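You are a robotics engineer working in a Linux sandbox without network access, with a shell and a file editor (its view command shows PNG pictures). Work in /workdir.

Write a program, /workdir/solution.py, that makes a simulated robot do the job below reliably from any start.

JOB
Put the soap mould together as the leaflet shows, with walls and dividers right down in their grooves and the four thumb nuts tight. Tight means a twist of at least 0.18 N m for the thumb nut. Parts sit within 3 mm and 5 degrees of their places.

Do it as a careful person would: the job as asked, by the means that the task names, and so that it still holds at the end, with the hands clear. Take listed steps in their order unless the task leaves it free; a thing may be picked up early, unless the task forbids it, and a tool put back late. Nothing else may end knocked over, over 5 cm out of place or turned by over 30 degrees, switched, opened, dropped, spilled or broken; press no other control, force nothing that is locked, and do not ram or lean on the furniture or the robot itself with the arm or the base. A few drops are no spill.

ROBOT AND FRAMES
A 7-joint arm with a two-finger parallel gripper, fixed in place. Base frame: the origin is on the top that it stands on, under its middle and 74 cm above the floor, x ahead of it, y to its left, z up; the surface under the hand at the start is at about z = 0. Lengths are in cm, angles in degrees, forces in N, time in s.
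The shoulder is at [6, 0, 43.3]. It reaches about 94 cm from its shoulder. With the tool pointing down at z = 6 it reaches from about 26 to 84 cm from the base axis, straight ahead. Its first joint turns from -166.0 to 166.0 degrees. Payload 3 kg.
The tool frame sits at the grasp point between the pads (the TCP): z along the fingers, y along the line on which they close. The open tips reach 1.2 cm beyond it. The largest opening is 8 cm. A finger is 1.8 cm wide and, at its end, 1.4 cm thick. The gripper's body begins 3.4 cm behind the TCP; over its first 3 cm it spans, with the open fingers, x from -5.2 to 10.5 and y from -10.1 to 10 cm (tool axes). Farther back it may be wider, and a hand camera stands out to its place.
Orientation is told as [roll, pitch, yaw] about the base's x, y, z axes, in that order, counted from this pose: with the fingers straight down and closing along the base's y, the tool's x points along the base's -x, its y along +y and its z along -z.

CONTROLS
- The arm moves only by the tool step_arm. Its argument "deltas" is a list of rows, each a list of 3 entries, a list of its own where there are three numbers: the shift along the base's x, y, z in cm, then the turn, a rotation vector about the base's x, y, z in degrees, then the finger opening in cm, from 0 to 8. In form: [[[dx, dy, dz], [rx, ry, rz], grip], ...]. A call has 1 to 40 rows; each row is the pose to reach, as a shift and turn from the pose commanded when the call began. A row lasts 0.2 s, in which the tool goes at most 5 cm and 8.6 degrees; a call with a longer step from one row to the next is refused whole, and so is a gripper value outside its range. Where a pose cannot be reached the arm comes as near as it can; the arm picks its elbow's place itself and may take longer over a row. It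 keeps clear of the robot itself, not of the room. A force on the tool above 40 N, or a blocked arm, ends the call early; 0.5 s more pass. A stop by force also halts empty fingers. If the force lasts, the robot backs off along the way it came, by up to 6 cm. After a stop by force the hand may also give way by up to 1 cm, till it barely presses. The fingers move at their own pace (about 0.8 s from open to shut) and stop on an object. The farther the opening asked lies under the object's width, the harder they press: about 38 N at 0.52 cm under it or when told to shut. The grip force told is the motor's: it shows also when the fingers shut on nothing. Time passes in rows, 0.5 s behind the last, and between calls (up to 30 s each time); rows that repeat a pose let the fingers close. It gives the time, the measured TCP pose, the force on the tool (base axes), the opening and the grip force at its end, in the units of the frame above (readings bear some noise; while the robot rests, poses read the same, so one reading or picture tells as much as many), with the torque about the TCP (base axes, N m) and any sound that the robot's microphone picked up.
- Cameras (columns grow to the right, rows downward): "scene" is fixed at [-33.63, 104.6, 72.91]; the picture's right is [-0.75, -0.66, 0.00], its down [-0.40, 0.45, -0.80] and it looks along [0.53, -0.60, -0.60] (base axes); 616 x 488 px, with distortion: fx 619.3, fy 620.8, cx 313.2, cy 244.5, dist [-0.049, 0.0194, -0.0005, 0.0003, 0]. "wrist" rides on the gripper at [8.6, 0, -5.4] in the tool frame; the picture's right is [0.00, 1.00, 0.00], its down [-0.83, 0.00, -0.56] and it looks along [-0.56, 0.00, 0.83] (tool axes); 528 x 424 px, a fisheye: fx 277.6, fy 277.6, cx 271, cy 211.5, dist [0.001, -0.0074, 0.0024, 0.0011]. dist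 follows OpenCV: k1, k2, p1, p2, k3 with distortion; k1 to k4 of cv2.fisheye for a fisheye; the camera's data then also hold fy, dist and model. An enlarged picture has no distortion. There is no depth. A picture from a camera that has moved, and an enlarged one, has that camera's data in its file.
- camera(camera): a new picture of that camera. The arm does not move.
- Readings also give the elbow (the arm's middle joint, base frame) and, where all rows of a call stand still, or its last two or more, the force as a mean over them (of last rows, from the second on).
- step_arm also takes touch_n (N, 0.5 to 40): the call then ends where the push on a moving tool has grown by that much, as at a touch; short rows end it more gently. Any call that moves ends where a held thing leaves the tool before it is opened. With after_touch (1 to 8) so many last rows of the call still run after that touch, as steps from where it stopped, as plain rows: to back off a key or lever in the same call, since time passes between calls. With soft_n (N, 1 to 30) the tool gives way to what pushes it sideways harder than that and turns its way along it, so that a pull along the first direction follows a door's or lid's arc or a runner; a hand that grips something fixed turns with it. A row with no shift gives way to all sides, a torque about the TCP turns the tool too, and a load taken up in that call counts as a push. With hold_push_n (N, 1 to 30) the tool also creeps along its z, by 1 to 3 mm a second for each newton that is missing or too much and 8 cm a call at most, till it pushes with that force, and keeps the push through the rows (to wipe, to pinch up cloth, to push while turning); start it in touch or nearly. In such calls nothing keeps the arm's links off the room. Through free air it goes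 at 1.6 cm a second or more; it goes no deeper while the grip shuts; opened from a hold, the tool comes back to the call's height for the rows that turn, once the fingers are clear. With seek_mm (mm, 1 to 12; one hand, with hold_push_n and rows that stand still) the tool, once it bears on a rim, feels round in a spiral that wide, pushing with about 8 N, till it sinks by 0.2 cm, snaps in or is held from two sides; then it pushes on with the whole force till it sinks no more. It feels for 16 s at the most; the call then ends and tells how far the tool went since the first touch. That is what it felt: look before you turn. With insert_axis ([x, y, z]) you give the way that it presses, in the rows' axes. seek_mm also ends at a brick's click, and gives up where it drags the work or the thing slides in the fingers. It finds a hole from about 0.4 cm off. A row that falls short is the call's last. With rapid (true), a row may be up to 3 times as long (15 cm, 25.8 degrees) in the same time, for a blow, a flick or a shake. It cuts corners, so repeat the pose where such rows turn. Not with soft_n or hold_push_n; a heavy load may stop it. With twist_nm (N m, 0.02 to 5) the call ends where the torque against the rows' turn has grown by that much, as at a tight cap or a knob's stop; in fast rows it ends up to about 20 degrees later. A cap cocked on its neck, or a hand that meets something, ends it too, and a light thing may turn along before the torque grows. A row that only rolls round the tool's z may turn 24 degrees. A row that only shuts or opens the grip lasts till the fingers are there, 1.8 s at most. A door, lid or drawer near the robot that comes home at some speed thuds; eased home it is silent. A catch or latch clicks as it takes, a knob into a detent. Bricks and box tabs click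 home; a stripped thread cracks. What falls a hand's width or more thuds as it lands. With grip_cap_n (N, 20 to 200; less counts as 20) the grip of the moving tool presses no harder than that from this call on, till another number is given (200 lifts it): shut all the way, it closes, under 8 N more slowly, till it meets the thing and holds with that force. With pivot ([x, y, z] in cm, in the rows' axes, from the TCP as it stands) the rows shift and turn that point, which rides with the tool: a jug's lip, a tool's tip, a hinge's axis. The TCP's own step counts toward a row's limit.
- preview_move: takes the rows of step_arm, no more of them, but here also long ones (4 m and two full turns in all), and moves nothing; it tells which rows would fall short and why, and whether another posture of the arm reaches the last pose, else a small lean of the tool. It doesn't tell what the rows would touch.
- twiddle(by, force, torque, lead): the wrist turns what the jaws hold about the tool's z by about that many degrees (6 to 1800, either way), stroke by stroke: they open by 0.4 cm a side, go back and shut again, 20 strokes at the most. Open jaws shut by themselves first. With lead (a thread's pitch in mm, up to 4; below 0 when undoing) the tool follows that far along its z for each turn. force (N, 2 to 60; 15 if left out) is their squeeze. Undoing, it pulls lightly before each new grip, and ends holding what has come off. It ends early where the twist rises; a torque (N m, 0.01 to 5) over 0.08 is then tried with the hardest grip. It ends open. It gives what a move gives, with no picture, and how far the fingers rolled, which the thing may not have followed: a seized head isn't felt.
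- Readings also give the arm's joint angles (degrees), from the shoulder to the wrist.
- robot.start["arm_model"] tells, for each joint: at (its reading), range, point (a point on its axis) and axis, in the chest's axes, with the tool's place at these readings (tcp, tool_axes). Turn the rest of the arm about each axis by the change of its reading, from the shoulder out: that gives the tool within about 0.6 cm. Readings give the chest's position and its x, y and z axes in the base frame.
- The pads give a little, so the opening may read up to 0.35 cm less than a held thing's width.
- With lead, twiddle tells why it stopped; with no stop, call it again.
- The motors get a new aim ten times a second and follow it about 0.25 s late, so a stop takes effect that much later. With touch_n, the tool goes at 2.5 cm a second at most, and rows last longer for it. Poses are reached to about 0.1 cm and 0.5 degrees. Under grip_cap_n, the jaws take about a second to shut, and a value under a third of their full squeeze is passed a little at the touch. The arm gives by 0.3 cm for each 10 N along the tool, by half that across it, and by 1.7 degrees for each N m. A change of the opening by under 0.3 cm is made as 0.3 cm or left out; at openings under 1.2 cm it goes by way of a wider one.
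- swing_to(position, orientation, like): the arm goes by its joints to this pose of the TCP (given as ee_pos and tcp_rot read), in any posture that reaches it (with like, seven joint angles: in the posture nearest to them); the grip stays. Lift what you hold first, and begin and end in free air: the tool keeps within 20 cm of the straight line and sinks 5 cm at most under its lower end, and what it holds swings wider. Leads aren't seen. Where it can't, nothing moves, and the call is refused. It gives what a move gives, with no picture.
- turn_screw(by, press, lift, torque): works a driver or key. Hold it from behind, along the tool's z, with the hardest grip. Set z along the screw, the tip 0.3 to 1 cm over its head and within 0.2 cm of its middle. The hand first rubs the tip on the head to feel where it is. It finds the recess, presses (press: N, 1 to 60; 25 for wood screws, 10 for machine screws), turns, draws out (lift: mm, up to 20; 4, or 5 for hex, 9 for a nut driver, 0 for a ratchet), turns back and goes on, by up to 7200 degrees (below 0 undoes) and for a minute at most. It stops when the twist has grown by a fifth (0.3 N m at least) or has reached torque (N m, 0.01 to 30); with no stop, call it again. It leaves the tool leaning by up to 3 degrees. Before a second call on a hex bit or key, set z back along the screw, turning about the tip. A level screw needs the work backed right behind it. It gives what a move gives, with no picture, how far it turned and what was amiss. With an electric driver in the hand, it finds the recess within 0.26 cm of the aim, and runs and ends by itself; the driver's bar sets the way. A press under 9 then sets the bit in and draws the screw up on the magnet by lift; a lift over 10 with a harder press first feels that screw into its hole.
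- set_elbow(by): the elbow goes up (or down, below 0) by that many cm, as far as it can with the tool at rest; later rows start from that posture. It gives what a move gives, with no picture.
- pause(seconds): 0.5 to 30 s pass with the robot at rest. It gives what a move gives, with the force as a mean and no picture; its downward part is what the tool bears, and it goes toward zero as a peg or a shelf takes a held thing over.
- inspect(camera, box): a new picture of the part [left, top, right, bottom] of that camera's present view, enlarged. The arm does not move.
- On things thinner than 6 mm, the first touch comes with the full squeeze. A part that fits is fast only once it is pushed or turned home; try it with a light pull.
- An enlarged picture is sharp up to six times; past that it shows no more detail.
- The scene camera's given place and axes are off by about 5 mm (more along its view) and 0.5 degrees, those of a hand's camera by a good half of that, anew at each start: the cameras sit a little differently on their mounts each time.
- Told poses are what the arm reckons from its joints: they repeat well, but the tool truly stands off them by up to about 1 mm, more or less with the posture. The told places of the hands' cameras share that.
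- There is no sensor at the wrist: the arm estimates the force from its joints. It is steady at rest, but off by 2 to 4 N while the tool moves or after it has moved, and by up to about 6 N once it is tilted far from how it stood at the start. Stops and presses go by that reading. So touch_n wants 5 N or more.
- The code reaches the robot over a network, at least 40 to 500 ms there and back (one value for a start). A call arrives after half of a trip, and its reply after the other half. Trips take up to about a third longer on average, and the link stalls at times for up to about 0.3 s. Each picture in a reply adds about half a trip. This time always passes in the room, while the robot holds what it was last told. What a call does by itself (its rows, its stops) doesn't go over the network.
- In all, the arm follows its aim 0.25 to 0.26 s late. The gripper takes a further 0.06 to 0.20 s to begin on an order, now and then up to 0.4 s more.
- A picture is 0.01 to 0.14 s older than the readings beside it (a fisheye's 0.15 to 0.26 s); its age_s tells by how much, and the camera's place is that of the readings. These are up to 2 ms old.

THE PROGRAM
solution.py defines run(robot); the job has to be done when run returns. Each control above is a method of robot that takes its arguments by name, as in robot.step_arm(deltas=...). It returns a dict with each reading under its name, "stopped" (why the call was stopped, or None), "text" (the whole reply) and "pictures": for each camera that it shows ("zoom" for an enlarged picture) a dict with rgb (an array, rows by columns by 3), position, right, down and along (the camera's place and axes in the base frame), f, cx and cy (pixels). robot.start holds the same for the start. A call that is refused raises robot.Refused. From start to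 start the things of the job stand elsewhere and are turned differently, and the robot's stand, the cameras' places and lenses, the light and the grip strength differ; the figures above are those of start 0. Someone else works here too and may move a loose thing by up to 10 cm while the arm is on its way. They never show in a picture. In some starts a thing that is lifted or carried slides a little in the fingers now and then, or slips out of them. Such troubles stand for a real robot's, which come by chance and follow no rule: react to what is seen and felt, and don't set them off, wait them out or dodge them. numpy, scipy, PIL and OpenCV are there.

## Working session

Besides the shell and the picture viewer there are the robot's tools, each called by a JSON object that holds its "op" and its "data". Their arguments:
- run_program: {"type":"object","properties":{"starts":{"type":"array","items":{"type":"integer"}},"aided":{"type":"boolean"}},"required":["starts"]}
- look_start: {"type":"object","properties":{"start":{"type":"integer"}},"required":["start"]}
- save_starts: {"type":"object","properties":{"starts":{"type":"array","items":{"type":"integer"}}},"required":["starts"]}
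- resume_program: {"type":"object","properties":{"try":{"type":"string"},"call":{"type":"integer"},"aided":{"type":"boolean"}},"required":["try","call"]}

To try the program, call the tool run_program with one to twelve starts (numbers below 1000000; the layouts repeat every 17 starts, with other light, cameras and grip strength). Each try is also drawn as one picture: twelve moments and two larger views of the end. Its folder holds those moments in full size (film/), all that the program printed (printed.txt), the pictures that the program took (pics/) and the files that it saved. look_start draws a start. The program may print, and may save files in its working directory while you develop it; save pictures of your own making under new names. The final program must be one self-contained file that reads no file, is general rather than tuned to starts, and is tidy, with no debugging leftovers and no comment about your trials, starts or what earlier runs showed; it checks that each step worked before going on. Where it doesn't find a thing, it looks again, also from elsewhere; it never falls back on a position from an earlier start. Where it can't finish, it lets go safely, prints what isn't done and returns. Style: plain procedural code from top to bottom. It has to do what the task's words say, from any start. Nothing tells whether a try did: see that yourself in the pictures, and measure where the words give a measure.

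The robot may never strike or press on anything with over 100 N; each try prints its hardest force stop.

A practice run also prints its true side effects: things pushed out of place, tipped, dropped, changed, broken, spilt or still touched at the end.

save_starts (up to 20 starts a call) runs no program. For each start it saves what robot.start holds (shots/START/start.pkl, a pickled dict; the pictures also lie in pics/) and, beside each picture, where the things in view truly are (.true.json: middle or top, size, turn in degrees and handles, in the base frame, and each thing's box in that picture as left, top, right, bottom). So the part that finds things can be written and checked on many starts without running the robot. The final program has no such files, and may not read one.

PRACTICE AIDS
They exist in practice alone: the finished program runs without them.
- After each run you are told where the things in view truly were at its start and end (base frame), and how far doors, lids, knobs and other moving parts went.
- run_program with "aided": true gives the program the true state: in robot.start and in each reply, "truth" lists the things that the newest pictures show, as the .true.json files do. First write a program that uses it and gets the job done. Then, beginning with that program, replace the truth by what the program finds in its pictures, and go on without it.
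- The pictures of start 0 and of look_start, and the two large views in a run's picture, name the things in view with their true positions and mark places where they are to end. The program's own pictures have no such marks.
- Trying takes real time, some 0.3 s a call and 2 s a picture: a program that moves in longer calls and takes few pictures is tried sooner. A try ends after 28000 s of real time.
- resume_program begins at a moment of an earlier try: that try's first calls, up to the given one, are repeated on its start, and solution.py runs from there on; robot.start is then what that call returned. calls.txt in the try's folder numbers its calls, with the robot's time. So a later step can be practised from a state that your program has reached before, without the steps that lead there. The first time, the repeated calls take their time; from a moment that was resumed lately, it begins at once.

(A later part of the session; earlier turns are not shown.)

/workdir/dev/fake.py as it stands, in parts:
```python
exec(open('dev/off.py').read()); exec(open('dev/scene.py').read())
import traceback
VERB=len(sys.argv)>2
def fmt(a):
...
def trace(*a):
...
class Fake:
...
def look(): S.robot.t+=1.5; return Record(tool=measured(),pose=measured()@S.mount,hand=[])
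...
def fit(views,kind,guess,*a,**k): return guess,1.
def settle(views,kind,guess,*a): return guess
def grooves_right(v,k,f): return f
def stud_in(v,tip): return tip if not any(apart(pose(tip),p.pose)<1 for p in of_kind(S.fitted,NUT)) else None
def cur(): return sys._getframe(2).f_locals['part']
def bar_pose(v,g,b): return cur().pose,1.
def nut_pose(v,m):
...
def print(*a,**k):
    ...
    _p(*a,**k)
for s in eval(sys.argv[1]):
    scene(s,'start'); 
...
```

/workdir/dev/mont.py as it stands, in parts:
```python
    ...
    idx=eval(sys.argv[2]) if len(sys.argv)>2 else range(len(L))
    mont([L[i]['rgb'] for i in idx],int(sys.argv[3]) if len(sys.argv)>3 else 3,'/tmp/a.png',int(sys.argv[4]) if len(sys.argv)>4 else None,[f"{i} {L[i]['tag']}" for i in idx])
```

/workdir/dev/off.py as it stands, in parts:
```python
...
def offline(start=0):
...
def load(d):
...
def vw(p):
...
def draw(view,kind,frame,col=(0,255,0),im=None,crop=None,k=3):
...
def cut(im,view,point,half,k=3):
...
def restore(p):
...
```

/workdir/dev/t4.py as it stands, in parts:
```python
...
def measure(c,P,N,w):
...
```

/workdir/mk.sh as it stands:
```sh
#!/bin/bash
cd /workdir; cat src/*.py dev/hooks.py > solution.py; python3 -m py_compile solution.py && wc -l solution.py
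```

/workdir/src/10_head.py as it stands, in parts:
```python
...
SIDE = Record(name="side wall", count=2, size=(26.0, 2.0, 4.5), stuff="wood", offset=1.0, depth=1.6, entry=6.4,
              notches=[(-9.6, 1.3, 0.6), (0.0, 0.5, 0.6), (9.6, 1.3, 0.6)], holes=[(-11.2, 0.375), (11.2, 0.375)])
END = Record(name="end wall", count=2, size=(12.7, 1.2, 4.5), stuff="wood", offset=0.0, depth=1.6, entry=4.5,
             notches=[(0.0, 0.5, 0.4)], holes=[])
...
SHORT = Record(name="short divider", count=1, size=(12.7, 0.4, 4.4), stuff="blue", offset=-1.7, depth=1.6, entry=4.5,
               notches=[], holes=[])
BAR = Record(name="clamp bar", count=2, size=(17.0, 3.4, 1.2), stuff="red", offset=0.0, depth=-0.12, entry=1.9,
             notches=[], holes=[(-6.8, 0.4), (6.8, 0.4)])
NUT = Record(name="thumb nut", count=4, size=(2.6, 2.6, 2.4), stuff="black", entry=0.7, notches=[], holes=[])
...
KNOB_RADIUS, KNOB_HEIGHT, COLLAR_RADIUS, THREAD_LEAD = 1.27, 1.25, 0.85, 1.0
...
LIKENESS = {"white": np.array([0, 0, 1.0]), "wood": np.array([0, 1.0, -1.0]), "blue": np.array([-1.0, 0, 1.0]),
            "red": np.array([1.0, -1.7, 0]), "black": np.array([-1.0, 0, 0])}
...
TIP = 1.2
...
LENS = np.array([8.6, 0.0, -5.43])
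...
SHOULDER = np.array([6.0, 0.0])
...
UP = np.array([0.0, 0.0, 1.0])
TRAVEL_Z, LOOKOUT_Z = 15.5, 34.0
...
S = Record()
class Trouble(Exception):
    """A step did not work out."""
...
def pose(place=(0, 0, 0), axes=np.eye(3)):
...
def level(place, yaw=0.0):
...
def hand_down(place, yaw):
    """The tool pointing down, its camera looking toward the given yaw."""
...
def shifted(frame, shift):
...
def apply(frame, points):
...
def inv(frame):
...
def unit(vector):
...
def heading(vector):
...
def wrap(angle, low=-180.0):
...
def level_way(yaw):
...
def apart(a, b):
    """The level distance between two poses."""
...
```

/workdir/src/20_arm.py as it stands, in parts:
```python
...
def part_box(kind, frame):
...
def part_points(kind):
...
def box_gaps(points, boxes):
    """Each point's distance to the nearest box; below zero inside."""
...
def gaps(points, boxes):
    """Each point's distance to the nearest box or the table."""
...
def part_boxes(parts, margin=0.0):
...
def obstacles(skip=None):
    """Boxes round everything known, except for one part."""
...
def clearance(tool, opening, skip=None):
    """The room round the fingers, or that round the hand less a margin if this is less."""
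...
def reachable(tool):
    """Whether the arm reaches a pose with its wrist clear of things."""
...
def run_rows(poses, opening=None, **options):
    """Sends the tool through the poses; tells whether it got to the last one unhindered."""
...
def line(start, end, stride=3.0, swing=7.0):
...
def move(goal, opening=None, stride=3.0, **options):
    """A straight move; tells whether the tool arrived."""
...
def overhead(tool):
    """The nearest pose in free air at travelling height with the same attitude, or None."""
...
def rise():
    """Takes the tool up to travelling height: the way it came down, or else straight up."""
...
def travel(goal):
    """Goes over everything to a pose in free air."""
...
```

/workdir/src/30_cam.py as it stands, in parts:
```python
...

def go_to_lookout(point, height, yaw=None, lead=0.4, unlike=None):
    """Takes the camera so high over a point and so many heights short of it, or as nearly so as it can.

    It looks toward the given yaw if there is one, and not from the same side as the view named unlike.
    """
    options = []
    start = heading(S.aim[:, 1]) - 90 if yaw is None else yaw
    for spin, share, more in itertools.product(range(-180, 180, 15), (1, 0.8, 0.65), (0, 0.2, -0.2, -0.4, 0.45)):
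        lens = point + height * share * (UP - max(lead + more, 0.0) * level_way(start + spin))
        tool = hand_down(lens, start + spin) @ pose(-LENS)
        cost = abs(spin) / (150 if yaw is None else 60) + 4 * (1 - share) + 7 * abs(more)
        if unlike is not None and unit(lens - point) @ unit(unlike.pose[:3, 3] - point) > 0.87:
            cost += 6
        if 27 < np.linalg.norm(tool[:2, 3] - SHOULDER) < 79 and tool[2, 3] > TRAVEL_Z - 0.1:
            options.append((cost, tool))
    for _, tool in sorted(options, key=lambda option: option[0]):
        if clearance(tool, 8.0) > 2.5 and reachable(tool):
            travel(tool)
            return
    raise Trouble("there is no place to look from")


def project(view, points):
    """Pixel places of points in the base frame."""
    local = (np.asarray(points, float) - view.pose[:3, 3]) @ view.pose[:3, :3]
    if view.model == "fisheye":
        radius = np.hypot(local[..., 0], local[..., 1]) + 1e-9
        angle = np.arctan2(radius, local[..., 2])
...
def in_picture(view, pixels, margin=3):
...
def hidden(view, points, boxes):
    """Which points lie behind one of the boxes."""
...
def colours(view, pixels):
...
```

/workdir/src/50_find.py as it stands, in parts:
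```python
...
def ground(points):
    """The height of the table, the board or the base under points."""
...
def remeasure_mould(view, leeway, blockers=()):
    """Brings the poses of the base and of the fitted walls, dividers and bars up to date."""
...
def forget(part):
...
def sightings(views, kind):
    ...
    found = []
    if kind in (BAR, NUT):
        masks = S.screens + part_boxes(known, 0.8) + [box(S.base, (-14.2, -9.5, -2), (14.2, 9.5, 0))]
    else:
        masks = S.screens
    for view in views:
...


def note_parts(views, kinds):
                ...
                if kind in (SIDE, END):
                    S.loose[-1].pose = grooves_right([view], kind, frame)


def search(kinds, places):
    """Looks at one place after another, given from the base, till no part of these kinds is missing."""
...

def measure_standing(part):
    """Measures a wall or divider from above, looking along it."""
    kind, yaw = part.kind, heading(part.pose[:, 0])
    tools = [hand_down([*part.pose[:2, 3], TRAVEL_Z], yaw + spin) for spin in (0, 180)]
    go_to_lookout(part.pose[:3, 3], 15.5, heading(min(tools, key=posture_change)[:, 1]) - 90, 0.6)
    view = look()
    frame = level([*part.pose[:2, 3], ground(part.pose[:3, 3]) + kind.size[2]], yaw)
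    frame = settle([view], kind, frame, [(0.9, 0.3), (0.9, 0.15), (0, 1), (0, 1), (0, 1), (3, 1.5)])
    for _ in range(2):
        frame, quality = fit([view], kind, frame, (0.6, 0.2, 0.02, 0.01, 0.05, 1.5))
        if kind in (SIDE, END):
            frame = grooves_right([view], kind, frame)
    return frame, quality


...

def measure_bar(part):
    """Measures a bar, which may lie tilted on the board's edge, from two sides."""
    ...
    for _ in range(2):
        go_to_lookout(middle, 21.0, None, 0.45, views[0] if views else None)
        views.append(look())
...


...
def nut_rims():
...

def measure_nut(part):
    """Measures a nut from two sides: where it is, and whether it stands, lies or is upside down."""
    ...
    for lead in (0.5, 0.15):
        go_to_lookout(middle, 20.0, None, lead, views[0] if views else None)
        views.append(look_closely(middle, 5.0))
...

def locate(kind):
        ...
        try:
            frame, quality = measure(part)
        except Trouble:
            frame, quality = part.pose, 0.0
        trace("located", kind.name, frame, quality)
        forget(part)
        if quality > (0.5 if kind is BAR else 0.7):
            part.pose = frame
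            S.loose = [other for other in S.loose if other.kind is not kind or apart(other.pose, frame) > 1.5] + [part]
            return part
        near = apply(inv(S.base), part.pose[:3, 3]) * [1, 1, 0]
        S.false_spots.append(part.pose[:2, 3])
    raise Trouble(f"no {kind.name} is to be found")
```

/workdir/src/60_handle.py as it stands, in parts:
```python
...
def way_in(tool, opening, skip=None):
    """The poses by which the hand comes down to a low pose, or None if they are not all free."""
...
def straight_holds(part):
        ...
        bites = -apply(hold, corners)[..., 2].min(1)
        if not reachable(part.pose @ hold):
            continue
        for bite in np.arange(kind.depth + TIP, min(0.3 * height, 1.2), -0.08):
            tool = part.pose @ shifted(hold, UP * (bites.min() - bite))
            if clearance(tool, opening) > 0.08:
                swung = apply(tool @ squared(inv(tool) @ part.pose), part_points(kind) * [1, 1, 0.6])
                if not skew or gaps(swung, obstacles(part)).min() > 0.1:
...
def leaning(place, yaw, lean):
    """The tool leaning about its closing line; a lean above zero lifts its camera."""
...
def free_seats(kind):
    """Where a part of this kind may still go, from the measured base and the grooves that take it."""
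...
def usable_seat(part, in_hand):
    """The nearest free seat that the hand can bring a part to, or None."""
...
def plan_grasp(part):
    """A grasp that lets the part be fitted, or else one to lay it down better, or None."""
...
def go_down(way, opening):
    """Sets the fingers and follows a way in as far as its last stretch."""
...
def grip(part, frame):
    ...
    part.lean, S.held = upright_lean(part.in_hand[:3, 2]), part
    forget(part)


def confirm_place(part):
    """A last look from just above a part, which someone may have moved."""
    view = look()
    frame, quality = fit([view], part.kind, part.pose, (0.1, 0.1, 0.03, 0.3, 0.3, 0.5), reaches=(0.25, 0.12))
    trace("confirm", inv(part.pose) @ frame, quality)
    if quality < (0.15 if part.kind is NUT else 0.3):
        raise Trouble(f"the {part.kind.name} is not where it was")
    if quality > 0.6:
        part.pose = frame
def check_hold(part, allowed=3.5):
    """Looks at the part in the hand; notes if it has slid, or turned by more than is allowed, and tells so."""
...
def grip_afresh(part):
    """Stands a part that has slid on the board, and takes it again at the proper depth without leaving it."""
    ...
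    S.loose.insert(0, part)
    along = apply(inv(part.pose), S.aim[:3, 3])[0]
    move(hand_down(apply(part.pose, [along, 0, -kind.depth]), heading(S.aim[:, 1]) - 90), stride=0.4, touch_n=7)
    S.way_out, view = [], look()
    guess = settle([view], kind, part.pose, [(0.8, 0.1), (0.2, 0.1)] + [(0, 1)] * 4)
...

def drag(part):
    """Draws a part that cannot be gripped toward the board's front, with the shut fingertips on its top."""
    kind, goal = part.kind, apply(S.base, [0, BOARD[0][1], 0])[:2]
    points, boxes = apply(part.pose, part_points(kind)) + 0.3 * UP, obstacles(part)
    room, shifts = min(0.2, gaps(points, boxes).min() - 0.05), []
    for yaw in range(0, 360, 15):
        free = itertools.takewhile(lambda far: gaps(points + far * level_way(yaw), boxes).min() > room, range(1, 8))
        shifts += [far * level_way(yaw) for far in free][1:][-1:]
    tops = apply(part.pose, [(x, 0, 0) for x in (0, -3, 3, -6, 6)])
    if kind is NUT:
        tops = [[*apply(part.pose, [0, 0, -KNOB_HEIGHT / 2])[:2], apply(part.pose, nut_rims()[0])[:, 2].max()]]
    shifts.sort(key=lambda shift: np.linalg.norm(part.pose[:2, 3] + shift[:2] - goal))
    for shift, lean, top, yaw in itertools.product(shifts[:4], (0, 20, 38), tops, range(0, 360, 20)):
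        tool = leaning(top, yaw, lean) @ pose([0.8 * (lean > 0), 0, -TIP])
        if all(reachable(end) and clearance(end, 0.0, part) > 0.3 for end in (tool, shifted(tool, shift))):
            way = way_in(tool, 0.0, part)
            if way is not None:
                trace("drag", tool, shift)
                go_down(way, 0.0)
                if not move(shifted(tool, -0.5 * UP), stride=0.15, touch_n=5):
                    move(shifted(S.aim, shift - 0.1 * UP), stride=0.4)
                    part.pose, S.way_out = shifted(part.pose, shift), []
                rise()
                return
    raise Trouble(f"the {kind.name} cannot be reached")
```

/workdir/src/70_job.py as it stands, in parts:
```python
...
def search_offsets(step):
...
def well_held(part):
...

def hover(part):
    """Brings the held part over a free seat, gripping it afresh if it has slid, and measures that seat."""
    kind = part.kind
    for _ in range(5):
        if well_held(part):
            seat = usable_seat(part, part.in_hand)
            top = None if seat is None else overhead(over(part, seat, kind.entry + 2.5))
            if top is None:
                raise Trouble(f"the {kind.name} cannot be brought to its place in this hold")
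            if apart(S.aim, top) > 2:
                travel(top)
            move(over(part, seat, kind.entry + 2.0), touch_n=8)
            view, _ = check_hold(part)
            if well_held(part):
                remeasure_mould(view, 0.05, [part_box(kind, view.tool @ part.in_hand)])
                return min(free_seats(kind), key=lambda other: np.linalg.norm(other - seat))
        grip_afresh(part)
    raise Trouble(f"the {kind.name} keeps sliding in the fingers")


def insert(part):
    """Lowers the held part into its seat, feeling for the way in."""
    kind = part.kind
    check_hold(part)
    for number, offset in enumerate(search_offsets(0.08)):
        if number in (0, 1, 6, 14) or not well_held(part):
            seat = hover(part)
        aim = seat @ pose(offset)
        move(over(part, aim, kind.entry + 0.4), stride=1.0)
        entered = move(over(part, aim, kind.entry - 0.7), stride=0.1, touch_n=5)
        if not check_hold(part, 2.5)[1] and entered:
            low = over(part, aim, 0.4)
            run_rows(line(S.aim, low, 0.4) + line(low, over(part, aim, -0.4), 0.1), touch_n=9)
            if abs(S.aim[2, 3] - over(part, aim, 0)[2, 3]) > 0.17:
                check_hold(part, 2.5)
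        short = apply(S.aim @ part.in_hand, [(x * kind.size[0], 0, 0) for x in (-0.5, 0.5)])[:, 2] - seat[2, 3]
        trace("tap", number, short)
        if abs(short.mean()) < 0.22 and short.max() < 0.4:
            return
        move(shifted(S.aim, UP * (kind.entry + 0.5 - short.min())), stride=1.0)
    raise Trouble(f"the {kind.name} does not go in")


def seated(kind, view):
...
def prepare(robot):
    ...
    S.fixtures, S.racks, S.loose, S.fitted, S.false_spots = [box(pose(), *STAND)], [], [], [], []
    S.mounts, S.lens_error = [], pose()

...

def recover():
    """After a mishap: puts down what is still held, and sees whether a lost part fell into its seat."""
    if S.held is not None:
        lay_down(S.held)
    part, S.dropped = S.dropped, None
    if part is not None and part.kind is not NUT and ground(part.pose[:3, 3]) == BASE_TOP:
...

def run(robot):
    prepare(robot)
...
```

```bash
cd /workdir; cat > /tmp/d.py <<'E'
exec(open('dev/off.py').read()); offline()
L=load('020_start31'); ims=[]
for i in (35,36,37,40):
    p=L[i]; restore(p); v=vw(p)
    f=level([34.5,61,5.7],0) if i<38 else v.tool@p['state']['held'][1]
    im=draw(v,END,f,k=2); 
    if i<38: im=draw(v,END,level([33.94,61,5.7],0),(255,0,0),im,k=2)
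    ims.append(cut(im,v,f[:3,3],230,2))
cv2.imwrite('/tmp/a.png',np.hstack(ims[:3])[...,::-1])
E
python3 /tmp/d.py; tail -12 runs/020_start20/trace.txt | cut -c1-120;  sed -n '/58 /,/510 /p' runs/020_start33/trace.txt | grep -A4 "#58 " | cut -c1-250
```

```text
1128 #117 drag [12.61 45.04  2.37][180.   0. 180.] [-0.78 -2.9   0.  ]
1191 #119 located clamp bar [12.09 43.33  1.21][-1.3 -0.2 87.3] 0.87
1191 #119 plan None
1191 #119 drag [12.09 43.33  2.41][180.   0. 180.] [0.52 1.93 0.  ]
1253 #121 located clamp bar [12.29 44.08  1.22][-0.7 -0.4 87.3] 0.92
1253 #121 plan None
1253 #121 drag [12.29 44.08  2.42][180.   0. 180.] [-0.52 -1.93  0.  ]
1315 #123 located clamp bar [12.11 43.49  1.18][-0.9  0.  87.3] 0.85
1315 #123 plan None
1315 #123 drag [12.11 43.49  2.38][180.   0. 180.] [0.52 1.93 0.  ]
1367 #123 PRINT Not finished: not every clamp bar is in its place.
1367 #123 real time 2422 cpu 551
425 #58 held [ 0.01 -0.01 -0.02][ 0.   0.2 -0. ] 1.00 False
432 #58 tap 0 [-0.04 -0.05]
439 #59 seated? [ 0.05 -0.09  0.17][ 0.  -0.3 -0.2] 0.89
439 #59 located short divider [34.47 10.67  5.31][ 0.  -0.   0.2] 0.00
510 #74 located short divider [34.54 10.52  5.59][ -0.   0. 180.] 1.00
758 #108 confirm [-0.04 -0.04  0.03][-0.  -0.4 -0.1] 0.96
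```

View /tmp/a.png

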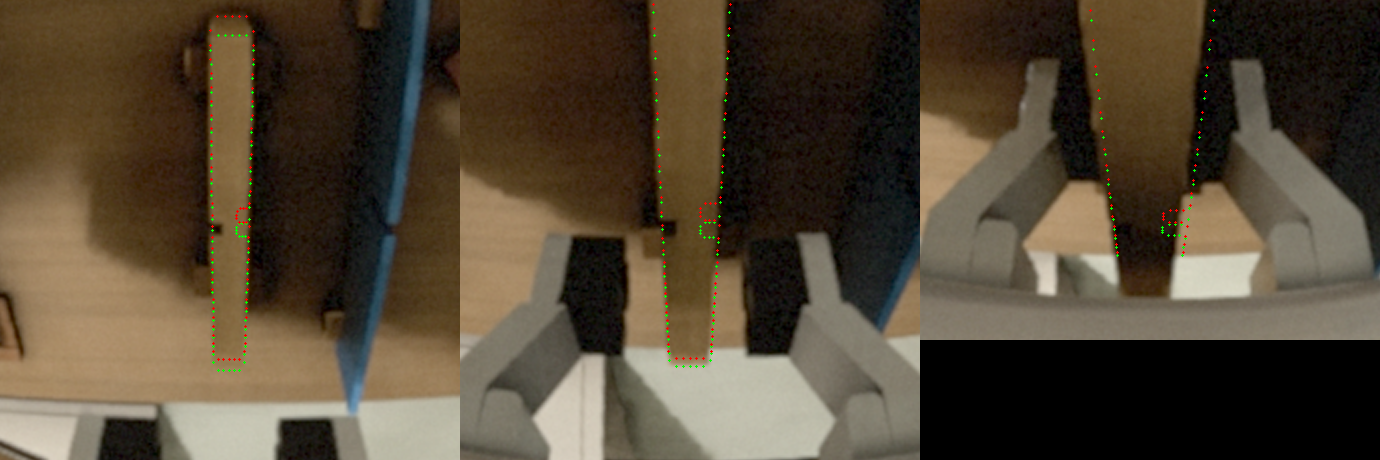

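```bash
cd /workdir; sed -i 's/^for s in eval(sys.argv\[1\]):/for s in eval(sys.argv[1]) if len(sys.argv)>1 else []:/' dev/fake.py; cat > /tmp/d.py <<'E'
exec(open('dev/fake.py').read()); offline(16)
for run_,i,kind,f in (('020_start33',59,SHORT,level([34.47,10.67,5.31],.2)),('020_start32',125,BAR,level([24.44,-4.39,2.2],32))):
    L=load(run_); p=L[i]; restore(p); S.robot=Fake(); S.way_out=[]; S.opening=p['rep']['gripper_width']; print(fmt(S.aim),p['rep']['joint angles'])
    part=Record(kind=kind,pose=f)
    try: (measure_bar if kind is BAR else measure_standing)(part)
    except Trouble as e: print(e,[ (x.name,x.lineno) for x in traceback.extract_tb(e.__traceback__)])
print([ (x['centre'],x['yaw'],x['tilt']) for p in L[91:94]+L[120:126] for x in p['truth'] or [] if x['name']=='clamp bar' and x['centre'][1]<10])
E
python3 /tmp/d.py; grep -h refused runs/020_*/trace.txt | wc -l; grep -h refused runs/020_*/trace.txt | cut -d' ' -f3- | awk 'NR%6==1' | cut -c1-200 | head -12
```

```text
[33.8 41.  20.3][-180.    0. -180.] [57.0, 15.0, -1.1, 138.5, 0.9, 26.3, 55.2]
there is no place to look from [('<module>', 5), ('measure_standing', 197), ('go_to_lookout', 65)]
[36.4  4.3 20.6][-180.    0.  150.] [7.5, -9.0, 0.7, 172.7, 0.7, 16.1, 37.2]
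there is no place to look from [('<module>', 5), ('measure_bar', 237), ('go_to_lookout', 65)]
[([32.7, -4.4, 1.2], -53.0, 6), ([24.5, -5.0, 0.6], -59.0, 0), ([24.5, -5.0, 0.6], -59.0, 0), ([24.5, -5.0, 0.6], -59.0, 0), ([24.5, -5.0, 0.6], -59.0, 0), ([24.5, -5.0, 0.6], -59.0, 0), ([24.5, -5.0, 0.6], -59.0, 0), ([24.5, -5.0, 0.6], -59.0, 0), ([24.5, -5.0, 0.6], -59.0, 0)]
78
refused [ 5.77 32.96 20.57][180.   0.  15.] [-5.18 29.05 20.57][180.   0.  15.] [111.  -8.  -0. 172.   0.  16. -84.] [87.9, -5.8, 2.7, 168.6, 0.5, 17.4, -104.7]
refused [ 3.68 31.95 24.07][-180.     0.1 -132.5] [-8.1  27.17 20.57][-180.     0.  -134.4] [117.  -9.  -0. 173.   0.  16.  72.] [92.0, -15.8, 2.7, 170.4, 1.3, 25.3, 46.0]
refused [15.54 30.98 23.57][-179.9    0.  -132.6] [-8.06 27.13 20.57][-180.     0.  -132.5] [117.  -9.  -0. 173.   0.  16.  70.] [72.4, -13.9, 0.7, 169.8, 0.4, 24.1, 25.4]
refused [15.52 30.99 23.57][-179.9    0.  -132.7] [-8.06 27.13 20.57][-180.     0.  -132.7] [117.  -9.  -0. 173.   0.  16.  70.] [72.7, -13.8, 0.4, 169.7, 0.0, 24.1, 25.9]
refused [ 0.35 30.57 22.57][-179.9   -0.   -12.9] [-5.04 28.52 20.57][180.    0.    2.1] [111.  -9.  -0. 173.   0.  16. -71.] [99.5, -14.0, 1.4, 172.5, 0.3, 21.4, -66.8]
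refused [35.42 31.25 22.57][179.9  -0.2   8.4] [-5.1  28.92 20.57][180.    0.   15.1] [111.  -9.  -0. 172.   0.  16. -84.] [41.5, 3.4, 5.1, 151.3, -1.0, 24.9, -140.5]
refused [35.39 30.95 22.57][179.8  -0.1  -1. ] [-5.09 28.86 20.57][180.    0.   13.1] [111.  -9.  -0. 172.   0.  16. -82.] [41.7, 3.0, 4.7, 151.7, -0.7, 25.0, -132.1]
refused [36.17 25.29 22.57][ 180.    -0.  -132.8] [-8.06 27.13 20.57][-180.     0.  -132.8] [117.  -9.  -0. 173.   0.  16.  70.] [36.9, -1.4, 3.2, 157.6, 0.3, 23.7, -7.5]
refused [ 5.74 32.63 20.57][180.    0.  -27.9] [-5.04 28.52 20.57][180.    0.    2.1] [111.  -9.  -0. 173.   0.  16. -71.] [85.1, -6.2, 6.0, 169.3, 1.7, 16.9, -62.5]
refused [-2.34 29.78 23.57][180.   -0.1   2.2] [-5.07 28.75 20.57][180.    0.    9.7] [111.  -9.  -0. 173.   0.  16. -79.] [102.9, -16.5, 3.4, 172.4, 1.8, 24.2, -77.8]
refused [ 5.84 32.85 20.57][180.    0.  -20.3] [-5.07 28.76 20.57][180.    0.    9.7] [111.  -9.  -0. 173.   0.  16. -79.] [88.2, -6.1, 2.3, 169.0, 0.9, 17.0, -70.0]
refused [-2.35 29.55 23.57][-179.9   -0.    -5.3] [-5.04 28.52 20.57][180.    0.    2.3] [111.  -9.  -0. 173.   0.  16. -71.] [102.8, -17.0, 3.8, 172.9, 2.2, 24.0, -70.2]
```

```bash
cd /workdir; cat > dev/ed.py <<'E'
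def sub(f,a,b,n=1):
    f='/workdir/src/'+f if not '/' in f else f
    s=open(f).read(); assert s.count(a)>=1,(f,a); open(f,'w').write(s.replace(a,b,n))
def func(f,name,text):
    import re
    f='/workdir/src/'+f; s=open(f).read(); i=s.index(f'def {name}(')
    m=re.search(r'\n\n\n(?=\S)',s[i:]); j=i+m.start() if m else len(s.rstrip('\n'))
    open(f,'w').write(s[:i]+text.strip('\n')+s[j:])
E
python3 - <<'E'
exec(open('/workdir/dev/ed.py').read())
func('30_cam.py','go_to_lookout','''
def go_to_lookout(point, height, yaw=None, lead=0.4, unlike=None):
    """Takes the camera so high over a point and so many heights short of it, or as nearly so as it can.

    It looks toward the given yaw if there is one, and not from the same side as the view named unlike.
    """
    options = []
    start = heading(S.aim[:, 1]) - 90 if yaw is None else yaw
    for spin, share, more in itertools.product(range(-180, 180, 15), (1, 0.8, 0.65), (0, 0.2, -0.2, -0.4, 0.45)):
        lens = point + height * share * (UP - max(lead + more, 0.0) * level_way(start + spin))
        tool = hand_down(lens, start + spin) @ pose(-LENS)
        outward = tool[:2, 3] - SHOULDER
        reach = np.linalg.norm(outward)
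        for wanted in {np.clip(reach, 27, 78), np.clip(reach, 33, 72)}:
            shift = np.array([*(outward * (wanted / reach - 1)), max(0.0, TRAVEL_Z - tool[2, 3])])
            cost = abs(spin) / (150 if yaw is None else 60) + 4 * (1 - share) + 7 * abs(more) + np.linalg.norm(shift)
            if unlike is not None and unit(lens + shift - point) @ unit(unlike.pose[:3, 3] - point) > 0.87:
                cost += 6
            options.append((cost, shifted(tool, shift)))
    tools = (tool for _, tool in sorted(options, key=lambda option: option[0]))
    for tool in itertools.islice((tool for tool in tools if clearance(tool, 8.0) > 2.5 and reachable(tool)), 0, 30, 10):
        try:
            return travel(tool)
        except Trouble:
            continue
    raise Trouble("there is no place to look from")
''')
func('50_find.py','grooves_right','''
def by_grooves(view, kind, frame):
    """A wall's pose, shifted along it and turned end for end so that its grooves lie where they show."""
    spots = np.array([(place + along * width, kind.size[1] / 2 - share * depth, 0) for place, width, depth in kind.notches
                      for along in (-0.3, 0, 0.3) for share in (0.4, 0.6)])
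    shifts = np.outer(np.arange(-1.2, 1.21, 0.05), [1, 0, 0])
    places = apply(frame, np.array([spots, spots * [1, -1, 1]])[:, None] + shifts[:, None])
    pixels = project(view, places)
    shown = (in_picture(view, pixels) & ~hidden(view, places, view.hand)).all(0)
    tint = np.log(np.maximum(np.array([colours(view, side) for side in pixels]) @ LIKENESS[kind.stuff], 0) + 10)
    lead = ((tint[1] - tint[0]) * shown).sum(1)
    lead -= np.median(lead) * (kind is END)
    best = abs(lead).argmax()
    return frame @ level(shifts[best] * (lead[best] != 0), 180 * (lead[best] < 0))
''')
sub('50_find.py',"grooves_right([view], kind, frame)\n\n\ndef search","by_grooves(view, kind, frame)\n\n\ndef search")
sub('50_find.py','''    for _ in range(2):
        frame, quality = fit([view], kind, frame, (0.6, 0.2, 0.02, 0.01, 0.05, 1.5))
        if kind in (SIDE, END):
            frame = grooves_right([view], kind, frame)
    return frame, quality
''','''    frame, quality = fit([view], kind, frame, (0.6, 0.2, 0.02, 0.01, 0.05, 1.5))
    if kind in (SIDE, END):
        frame = by_grooves(view, kind, frame)
    return fit([view], kind, frame, (0.15, 0.1, 0.02, 0.01, 0.05, 1.0), reaches=(0.2, 0.12, 0.1))
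''')
sub('/workdir/dev/fake.py',"def grooves_right(v,k,f)","def by_grooves(v,k,f)")
E
cat > dev/w1.py <<'E'
exec(open('dev/off.py').read()); offline()
import os
for d in sorted(glob.glob('runs/020_*')):
    d=os.path.basename(d); L=load(d); out=[]
    for i,p in enumerate(L):
        if p['tag']!='measure_standing' or p['t'] if False else p['tag']!='measure_standing': continue
        restore(p); v=vw(p)
        part=min([q for q in S.loose if q.kind not in(BAR,NUT)],key=lambda q:apart(q.pose,S.aim)); k=part.kind
        if k not in (SIDE,END): continue
        T=[x for x in p['truth'] if x['name']==k.name]; t=min(T,key=lambda x:np.linalg.norm(np.array(x['centre'][:2])-part.pose[:2,3]))
        go_to_lookout=lambda *a:None; look=lambda:v; posture_change=lambda t:0
        f,q=measure_standing(part); e=f[:2,3]-t['centre'][:2]
        out.append(f"{k.name[0]}{e[0]:+.2f},{e[1]:+.2f},{wrap(heading(f[:,0])-t['yaw']):.0f},q{q:.2f}")
    print(d[-2:],' '.join(out[:6]))
E
python3 dev/w1.py
```

```text
18 s-0.02,-0.00,0,q1.00 s-0.04,+0.01,-0,q0.99 e-0.01,+0.01,0,q1.00 e-0.01,+0.02,0,q0.95
20 s+0.00,+0.12,0,q0.99 s+0.01,+0.04,-0,q0.99 e+0.07,+0.06,0,q0.89 e+0.05,+0.04,0,q0.84 e+0.00,+0.04,-0,q0.96
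21 s+0.05,+0.08,0,q1.00 s+0.01,+0.09,0,q0.98 e+0.06,+0.05,0,q0.87 e+0.01,+0.07,-0,q0.86
22 s-0.08,-0.05,0,q0.98 s-0.11,-0.04,0,q1.00 s-0.08,-0.04,0,q1.00 s-0.11,-0.04,0,q0.99 e-0.06,-0.03,0,q0.96 e-0.10,-0.06,0,q0.92
23 s+0.07,+0.06,-0,q1.00 s+0.05,+0.05,-0,q0.98 e+0.07,+0.04,-0,q0.99 e+0.06,+0.04,-0,q0.86
24 s-0.12,-0.01,-0,q0.99 s+0.05,+0.02,-0,q1.00 e+0.02,+0.05,0,q0.91 e+0.01,+0.03,0,q0.91
25 s+0.03,+0.07,-0,q0.99 s-0.00,+0.04,-0,q0.99 e+0.04,+0.06,0,q0.86 e-0.01,+0.05,-0,q0.87
27 s+0.04,-0.08,0,q0.99 s+0.02,-0.09,0,q1.00 e+0.02,-0.06,-0,q0.97 e+0.05,-0.07,0,q0.88
30 s+0.10,-0.04,0,q0.96 s+0.08,-0.03,0,q0.99 e+0.08,-0.03,0,q0.92 e+0.12,-0.03,0,q0.91
31 s-0.08,+0.08,0,q0.99 s-0.02,-0.02,0,q0.99 e+0.02,-0.02,0,q0.91 e-0.01,-0.04,0,q0.83 e-0.01,+0.07,0,q1.00
32 s-0.04,-0.05,0,q0.93 s-0.02,-0.07,0,q0.99 e-0.07,-0.05,0,q0.89 e-0.09,-0.06,-0,q0.78 e+1.50,+2.09,1,q0.29 e-0.18,+1.97,180,q0.34
33 s+0.06,+0.01,-0,q0.98 s+0.07,-0.03,-0,q0.99 e+0.03,-0.03,-0,q0.89 e+0.12,-0.04,-0,q0.78
```

```bash
cd /workdir; awk '/located end/{f=1} /located long/{f=0} f' runs/020_start32/trace.txt | cut -c1-110; grep stock runs/020_start32/trace.txt | grep end; echo; for s in 18 21 22 24 25 27 31 33; do echo "$s: $(grep -E ' tap ' runs/020_start$s/trace.txt | awk '{printf "%s ",$4}') | $(grep -E 'nut touch|nut start' runs/020_start$s/trace.txt | awk '{ if($4=="touch") printf "t%s ",$5; else printf "p%s; ",$6}')"; done
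```

```text
223 #26 located end wall [34.43 15.95  5.7 ][-0.   0.   0.2] 0.88
223 #26 plan ('[ 0.   0.  -1.6][-180.    0. -180.]', True)
230 #27 confirm [ 0.04 -0.01 -0.02][-0.   0.3 -0.1] 0.72
237 #28 gripped [ 0.05 -0.02  0.01][ 0. -0.  0.] 0.66 1.18
244 #29 held [ 0.03 -0.    0.  ][ 0.  -0.6  0. ] 0.74 False
253 #30 held [ 0.07 -0.01 -0.02][ 0.  -0.4  0. ] 0.74 False
261 #31 held [ 0.04 -0.01  0.03][-0.  -1.1  0. ] 0.69 False
269 #31 tap 0 [-0.03 -0.05]
276 #32 seated? [ 0.09 -0.06 -0.23][-0.   0.4 -0.1] 0.99
281 #33 located end wall [33.84 65.94  5.7 ][  -0.   -0. -180.] 0.70
337 #44 located end wall [35.38 33.45  7.7 ][   0.     0.  -179.3] 0.39
443 #61 located end wall [32.93 33.36  7.7 ][  -0.   -0. -180.] 0.30
457 #64 located end wall [34.42 65.95  5.7 ][  -0.    -0.  -179.8] 0.79
457 #64 plan ('[-0.   0.  -1.6][-180.    0. -180.]', True)
468 #65 confirm [ 0.01 -0.04 -0.02][-0.   0.1 -0.2] 0.92
475 #66 gripped [ 0.   -0.03  0.  ][ 0. -0.  0.] 0.64 1.18
482 #67 held [ 0.02 -0.    0.03][-0.  -0.5  0. ] 0.72 False
490 #68 held [ 0.01  0.   -0.01][-0.  -0.1  0. ] 0.72 False
498 #69 held [0.03 0.   0.01][-0.  -0.6  0. ] 0.72 False
506 #69 tap 0 [-0.03 -0.06]
516 #70 seated? [-0.05 -0.07 -0.2 ][-0.  -0.5  0.1] 0.97
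45 #8 stock end wall [34.46 15.9   5.77][ 0.  -0.  -0.1]
45 #8 stock end wall [34.45 65.7   5.88][ 0.   0.  -0.3]

18: 0 0 0 0 0 0 1 0 0  | t0.64 p0.00; t0.57 p0.00; t0.58 p0.00; t0.66 p0.00; 
21: 0 1 0 0 0 1 0 1 0 0 0  | t0.62 p0.00; t0.61 p0.00; t0.64 p0.00; t0.61 p0.00; 
22: 0 0 0 0 0 1 0 1 2 3 4 5 6 0  | t0.57 p0.01; t0.57 p0.00; t0.61 p0.01; t0.58 p0.00; 
24: 0 1 0 0 0 0 0 0 1 2 3 4 5 0  | t0.72 p0.60; t0.62 p0.00; t0.66 p0.00; t0.65 p0.00; t0.66 p0.01; 
25: 0 0 0 0 0 0 0 1 2 3 4 5 0  | t0.59 p0.00; t0.60 p0.00; t0.58 p0.00; t0.60 p0.00; 
27: 0 0 0 0 0 0 0 0  | t0.58 p0.00; t0.60 p0.00; t0.58 p0.00; t0.60 p0.02; 
31: 0 0 0 0 1 2 3 4 5 6 7 8 9 10 11 12 13 14 15 16 17 18 19 20 21 22 23 0 1 0 0 0 0 1 2  | t0.60 p0.01; t0.61 p0.00; t0.60 p0.00; t0.59 p0.00; 
33: 0 0 0 1 2 3 4 0 1 2 3 4 5 0 0 1 2 3 4 5 6 7 8 0 1 2 3 4 0 0 1 2  | t0.60 p0.00; t0.61 p0.00; t0.64 p0.00; t0.60 p0.00; 
```

```bash
cd /workdir; for s in 18 21 22 24 25 31 33; do echo "$s: $(awk '/located/{k=$4$5} / tap /{ if($4=="0") printf "\n   %s:",k; $1=$2=$3=$4=""; printf "%s",$0}' runs/020_start$s/trace.txt | sed 's/  */ /g' | awk -F'[' 'NF>2' | cut -c1-200)"; done
```

```text
18:  shortdivider: [3.48 4.84] [-0.01 -0.02]
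21:  sidewall: [-0.4 -0.4] [-0. 0.01]
 endwall: [4.25 4.23] [-0.01 -0.01]
 longdivider: [-0.4 -0.4] [-0.04 -0.02]
22:  shortdivider: [-0.4 -0.4] [-0.39 0.13]
 clampbar: [-0.4 -0.4] [-0.4 -0.4] [-0.4 -0.4] [-0.4 -0.4] [-0.4 -0.4] [1.67 1.68] [ 0.01 -0.02]
24:  sidewall: [-0.4 -0.4] [-0.08 -0.07]
 clampbar: [1.62 1.61] [1.68 1.67] [1.6 1.62] [1.58 1.57] [1.8 1.79] [-0.1 -0.08]
25:  clampbar: [-0.4 -0.4] [1.42 1.44] [1.62 1.64] [1.66 1.68] [1.83 1.85] [-0.01 -0.07]
31:  endwall: [3.36 3.93] [-0.03 3.66] [3.38 4.24] [4.2 4.28] [4. 4.03] [3.38 4.12] [3.9 4.68] [4.28 4.31] [3.81 4.5 ] [-0.53 3.85] [0.37 1.37] [0.16 2.6 ] [-0.66 3.94] [3.18 4.45] [4.16 4.21] [4.07 4.12]
 endwall: [4.35 3.39] [ 0.04 -0.01]
 clampbar: [1.64 1.65] [1.87 1.88] [-0.03 -0.02]
33:  endwall: [3.22 4.96] [4.15 5.36] [2.07 4.73] [4.36 4.33] [-0.02 0.03]
 endwall: [4.4 4.46] [4.39 4.23] [4.19 4.29] [4.23 3.6 ] [4.08 4. ] [0.1 0.11]
 shortdivider: [3.7 4.29] [0.25 0.32] [4.89 4.81] [4.77 4.78] [0.28 0.29] [4.72 4.73] [3.98 4.03] [3.97 4.02] [3.49 5.32]
 shortdivider: [4.14 3.57] [4.27 4.25] [4.21 4.26] [4.25 4.22] [-0.01 -0.07]
 clampbar: [-0.4 -0.4] [-0.4 -0.4] [-0.05 -0.01]
```

```bash
cd /workdir; python3 - <<'E'
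exec(open('/workdir/dev/ed.py').read())
func('70_job.py','hover','''
def hover(part):
    """Brings the held part over a free seat, gripping it afresh if it has slid, and measures that seat."""
    kind = part.kind
    for _ in range(5):
        seat = usable_seat(part, part.in_hand) if well_held(part) else None
        top = None if seat is None else overhead(over(part, seat, kind.entry + 2.5))
        if top is not None:
            if apart(S.aim, top) > 2:
                travel(top)
            move(over(part, seat, kind.entry + 2.0), touch_n=8)
            view, _ = check_hold(part)
            if well_held(part):
                remeasure_mould(view, 0.05, [part_box(kind, view.tool @ part.in_hand)])
                return min(free_seats(kind), key=lambda other: np.linalg.norm(other - seat))
        if kind is BAR:
            break
        grip_afresh(part)
    raise Trouble(f"the {kind.name} cannot be brought to its place in this hold")
''')
func('70_job.py','insert','''
def insert(part):
    """Lowers the held part into its seat, feeling for the way in."""
    kind = part.kind
    check_hold(part)
    for number, offset in enumerate(search_offsets(0.08)):
        if number in (0, 1, 6, 14) or not well_held(part):
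            seat = hover(part)
        aim = seat @ pose(offset)
        move(over(part, aim, kind.entry + 0.4), stride=1.0)
        entered = move(over(part, aim, kind.entry - 0.7), stride=0.1, touch_n=5)
        if not check_hold(part, 2.5)[1] and entered:
            low = over(part, aim, 0.4)
            run_rows(line(S.aim, low, 0.4) + line(low, over(part, aim, -1.0), 0.1), touch_n=8)
            if abs(S.aim[2, 3] - over(part, aim, 0)[2, 3]) > 0.17:
                check_hold(part, 2.5)
        short = apply(S.aim @ part.in_hand, [(x * kind.size[0], 0, 0) for x in (-0.5, 0.5)])[:, 2] - seat[2, 3]
        trace("tap", number, short)
        if short.mean() < 0.5 and short.max() < 0.8:
            return
        move(shifted(S.aim, UP * (kind.entry + 0.5 - short.min())), stride=1.0)
    raise Trouble(f"the {kind.name} does not go in")
''')
sub('60_handle.py','''    along = apply(inv(part.pose), S.aim[:3, 3])[0]
    move(hand_down(apply(part.pose, [along, 0, -kind.depth]), heading(S.aim[:, 1]) - 90), stride=0.4, touch_n=7)
''','''    move(hand_down(part.pose[:3, 3], heading(S.aim[:, 1]) - 90) @ pose([kind.offset, 0, kind.depth]), stride=0.4, touch_n=7)
''')
sub('60_handle.py','''        if not reachable(part.pose @ hold):
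            continue
        for bite in np.arange(kind.depth + TIP, min(0.3 * height, 1.2), -0.08):
            tool = part.pose @ shifted(hold, UP * (bites.min() - bite))
            if clearance(tool, opening) > 0.08:
''','''        depths = np.arange(kind.depth + TIP, min(0.3 * height, 1.2), -0.08)
        tools = [part.pose @ shifted(hold, UP * (bites.min() - bite)) for bite in depths]
        if clearance(tools[-1], opening) <= 0.08 or not reachable(tools[0]):
            continue
        for bite, tool in zip(depths, tools):
            if clearance(tool, opening) > 0.08:
''')
func('60_handle.py','drag','''
def drag(part):
    """Draws a part that cannot be gripped to where there is more room, with the shut fingertips on its top."""
    kind, shifts = part.kind, []
    points, boxes = apply(part.pose, part_points(kind)) + 0.3 * UP, obstacles(part)
    room = min(0.2, gaps(points, boxes).min() - 0.05)
    for yaw in range(0, 360, 15):
        free = itertools.takewhile(lambda far: gaps(points + far * level_way(yaw), boxes).min() > room, range(1, 8))
        shifts += [far * level_way(yaw) for far in free][1:]

    def awkwardness(shift):
        place = part.pose[:3, 3] + shift
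        hand = hand_down(place + 0.6 * UP, heading(part.pose[:, 0]))
        room = min(0.3, clearance(hand, kind.size[1] + 3.0, part), box_gaps(points + shift + 0.5 * UP, boxes).min())
        return max(0.0, abs(np.linalg.norm(place[:2] - SHOULDER) - 52) - 18) - 8 * room + abs(np.linalg.norm(shift) - 4) / 4

    tops = apply(part.pose, [(x, 0, 0) for x in (0, -3, 3, -6, 6)])
    if kind is NUT:
        tops = [[*apply(part.pose, [0, 0, -KNOB_HEIGHT / 2])[:2], apply(part.pose, nut_rims()[0])[:, 2].max()]]
    for shift, lean, top, yaw in itertools.product(sorted(shifts, key=awkwardness)[:4], (0, 20, 38), tops, range(0, 360, 20)):
        tool = leaning(top, yaw, lean) @ pose([0.8 * (lean > 0), 0, -TIP])
        if all(clearance(end, 0.0, part) > 0.3 and reachable(end) for end in (tool, shifted(tool, shift))):
            way = way_in(tool, 0.0, part)
            if way is not None:
                trace("drag", tool, shift)
                go_down(way, 0.0)
                if not move(shifted(tool, -0.8 * UP), stride=0.15, touch_n=5):
                    move(shifted(S.aim, shift - 0.1 * UP), stride=0.4)
                    part.pose, S.way_out = shifted(part.pose, shift), []
                rise()
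                return
    raise Trouble(f"the {kind.name} cannot be reached")
''')
sub('50_find.py','''    else:
        masks = S.screens
''','''    else:
        masks = S.screens + part_boxes(S.fitted, 0.3)
''')
sub('50_find.py','''def measure_standing(part):
    """Measures a wall or divider from above, looking along it."""
    kind, yaw = part.kind, heading(part.pose[:, 0])
    tools = [hand_down([*part.pose[:2, 3], TRAVEL_Z], yaw + spin) for spin in (0, 180)]
    go_to_lookout(part.pose[:3, 3], 15.5, heading(min(tools, key=posture_change)[:, 1]) - 90, 0.6)
    view = look()
    frame = level([*part.pose[:2, 3], ground(part.pose[:3, 3]) + kind.size[2]], yaw)
''','''def measure_standing(part, again):
    """Measures a wall or divider from above, looking along it: from the handier end, or else from the other."""
    kind, yaw = part.kind, heading(part.pose[:, 0])
    frame = level([*part.pose[:2, 3], ground(part.pose[:3, 3]) + kind.size[2]], yaw)
    tools = sorted((hand_down([*frame[:2, 3], TRAVEL_Z], yaw + spin) for spin in (0, 180)), key=posture_change)
    go_to_lookout(frame[:3, 3], 15.5, heading(tools[again][:, 1]) - 90, 0.6)
    view = look()
''')
sub('50_find.py',"def measure_bar(part):","def measure_bar(part, again):")
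sub('50_find.py',"        go_to_lookout(middle, 21.0, None, 0.45, views[0] if views else None)","        go_to_lookout(middle, 21.0, None, 0.45 - 0.25 * again, views[0] if views else None)")
sub('50_find.py',"def measure_nut(part):","def measure_nut(part, again):")
sub('50_find.py',"        go_to_lookout(middle, 20.0, None, lead, views[0] if views else None)","        go_to_lookout(middle, 20.0, None, lead + 0.2 * again, views[0] if views else None)")
sub('50_find.py','''        try:
            frame, quality = measure(part)
        except Trouble:
            frame, quality = part.pose, 0.0
        trace("located", kind.name, frame, quality)
        forget(part)
        if quality > (0.5 if kind is BAR else 0.7):
            part.pose = frame
            S.loose = [other for other in S.loose if other.kind is not kind or apart(other.pose, frame) > 1.5] + [part]
            return part
''','''        forget(part)
        for again in (False, True):
            frame, quality = measure(part, again)
            trace("located", kind.name, frame, quality)
            if quality < (0.3 if kind is BAR else 0.45):
                break
            part.pose = frame
            if quality > (0.55 if kind is BAR else 0.7):
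                S.loose = [other for other in S.loose if other.kind is not kind or apart(other.pose, frame) > 1.5] + [part]
                return part
''')
sub('70_job.py','''    try:
        recover()
    except Trouble as trouble:
        print(f"The hand''','''    try:
        recover()
        go_to_lookout(S.base[:3, 3], 26.0)
    except Trouble as trouble:
        print(f"The hand''')
sub('70_job.py',"    S.mounts, S.lens_error = [], pose()","    S.mounts, S.lens_error, S.base = [], pose(), S.aim")
sub('/workdir/dev/hooks.py',"def run(robot):","""QUICK=True
if QUICK:
    CAP=1500
    def twist_nut(*a): return 2000
    def nut_is_tight(n): return True
def run(robot):""")
E
sed -i 's/^def bar_pose(v,g,b): return cur().pose,1./def bar_pose(v,g,*b): return cur().pose,1./' dev/fake.py
cat > dev/fk.sh <<'E'
#!/bin/bash
cd /workdir
(OMP_NUM_THREADS=1 timeout 570 python3 dev/fake.py "[1,3,6,8,0,2,4,5,7]" > /tmp/f1.txt 2>&1 & OMP_NUM_THREADS=1 timeout 570 python3 dev/fake.py "[14,10,15,13,9,11,12,16]" >/tmp/f2.txt 2>&1; wait); cat /tmp/f1.txt /tmp/f2.txt | grep -v "put together\|UNREACH" | sed 's/  */ /g; s/laid .*/L/' | cut -c1-120| tr '\n' ' ' | sed 's/==/\n==/g' | cut -c1-400
E
chmod +x dev/fk.sh; dev/fk.sh
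cat > /tmp/d.py <<'E'
exec(open('dev/fake.py').read()); offline(3); VERB=True
L=load('020_start20'); p=L[119]; restore(p); S.robot=Fake(); S.way_out=[]; S.opening=4.4
S.loose=[q for q in S.loose if q.kind is not BAR]+[Record(kind=BAR,pose=level([12.09,43.33,1.2],87.3))]
t=time.time(); print(plan_grasp(S.loose[-1]),time.time()-t); drag(S.loose[-1]); print(S.loose[-1].pose[:3,3],time.time()-t)
E
python3 /tmp/d.py
```

```text
== 1  L  robot 1475 cpu 27 
== 3  L  L  robot 1504 cpu 31 
== 6  L  L  robot 1505 cpu 30 
== 8  L  L  robot 1505 cpu 35 
== 0  L  robot 1470 cpu 22 
== 2  L  L  robot 1508 cpu 29 
== 4  L  L  L  robot 1540 cpu 38 
== 5  L  L  robot 1515 cpu 35 
== 7  L  robot 1470 cpu 21 
== 14  L  L  L  L  robot 1585 cpu 49 
== 10  L  L  L  robot 1544 cpu 43 
== 15  L  L  robot 1508 cpu 36 
== 13  L  L  robot 1501 cpu 33 
== 9  L  robot 1467 cpu 28 
== 11  L  L  robot 1503 cpu 29 
== 12  robot 1424 cpu 22 
== 16  L  L  robot 1506 cpu 29 
None 3.060530662536621
    drag [12.1 43.3  2.4][180.   0. 180.] [-2.83  2.83  0.  ]
[ 9.26 46.16  1.2 ] 3.492316484451294
```

```bash
cd /workdir; ./mk.sh
```

```text
1684 solution.py
```

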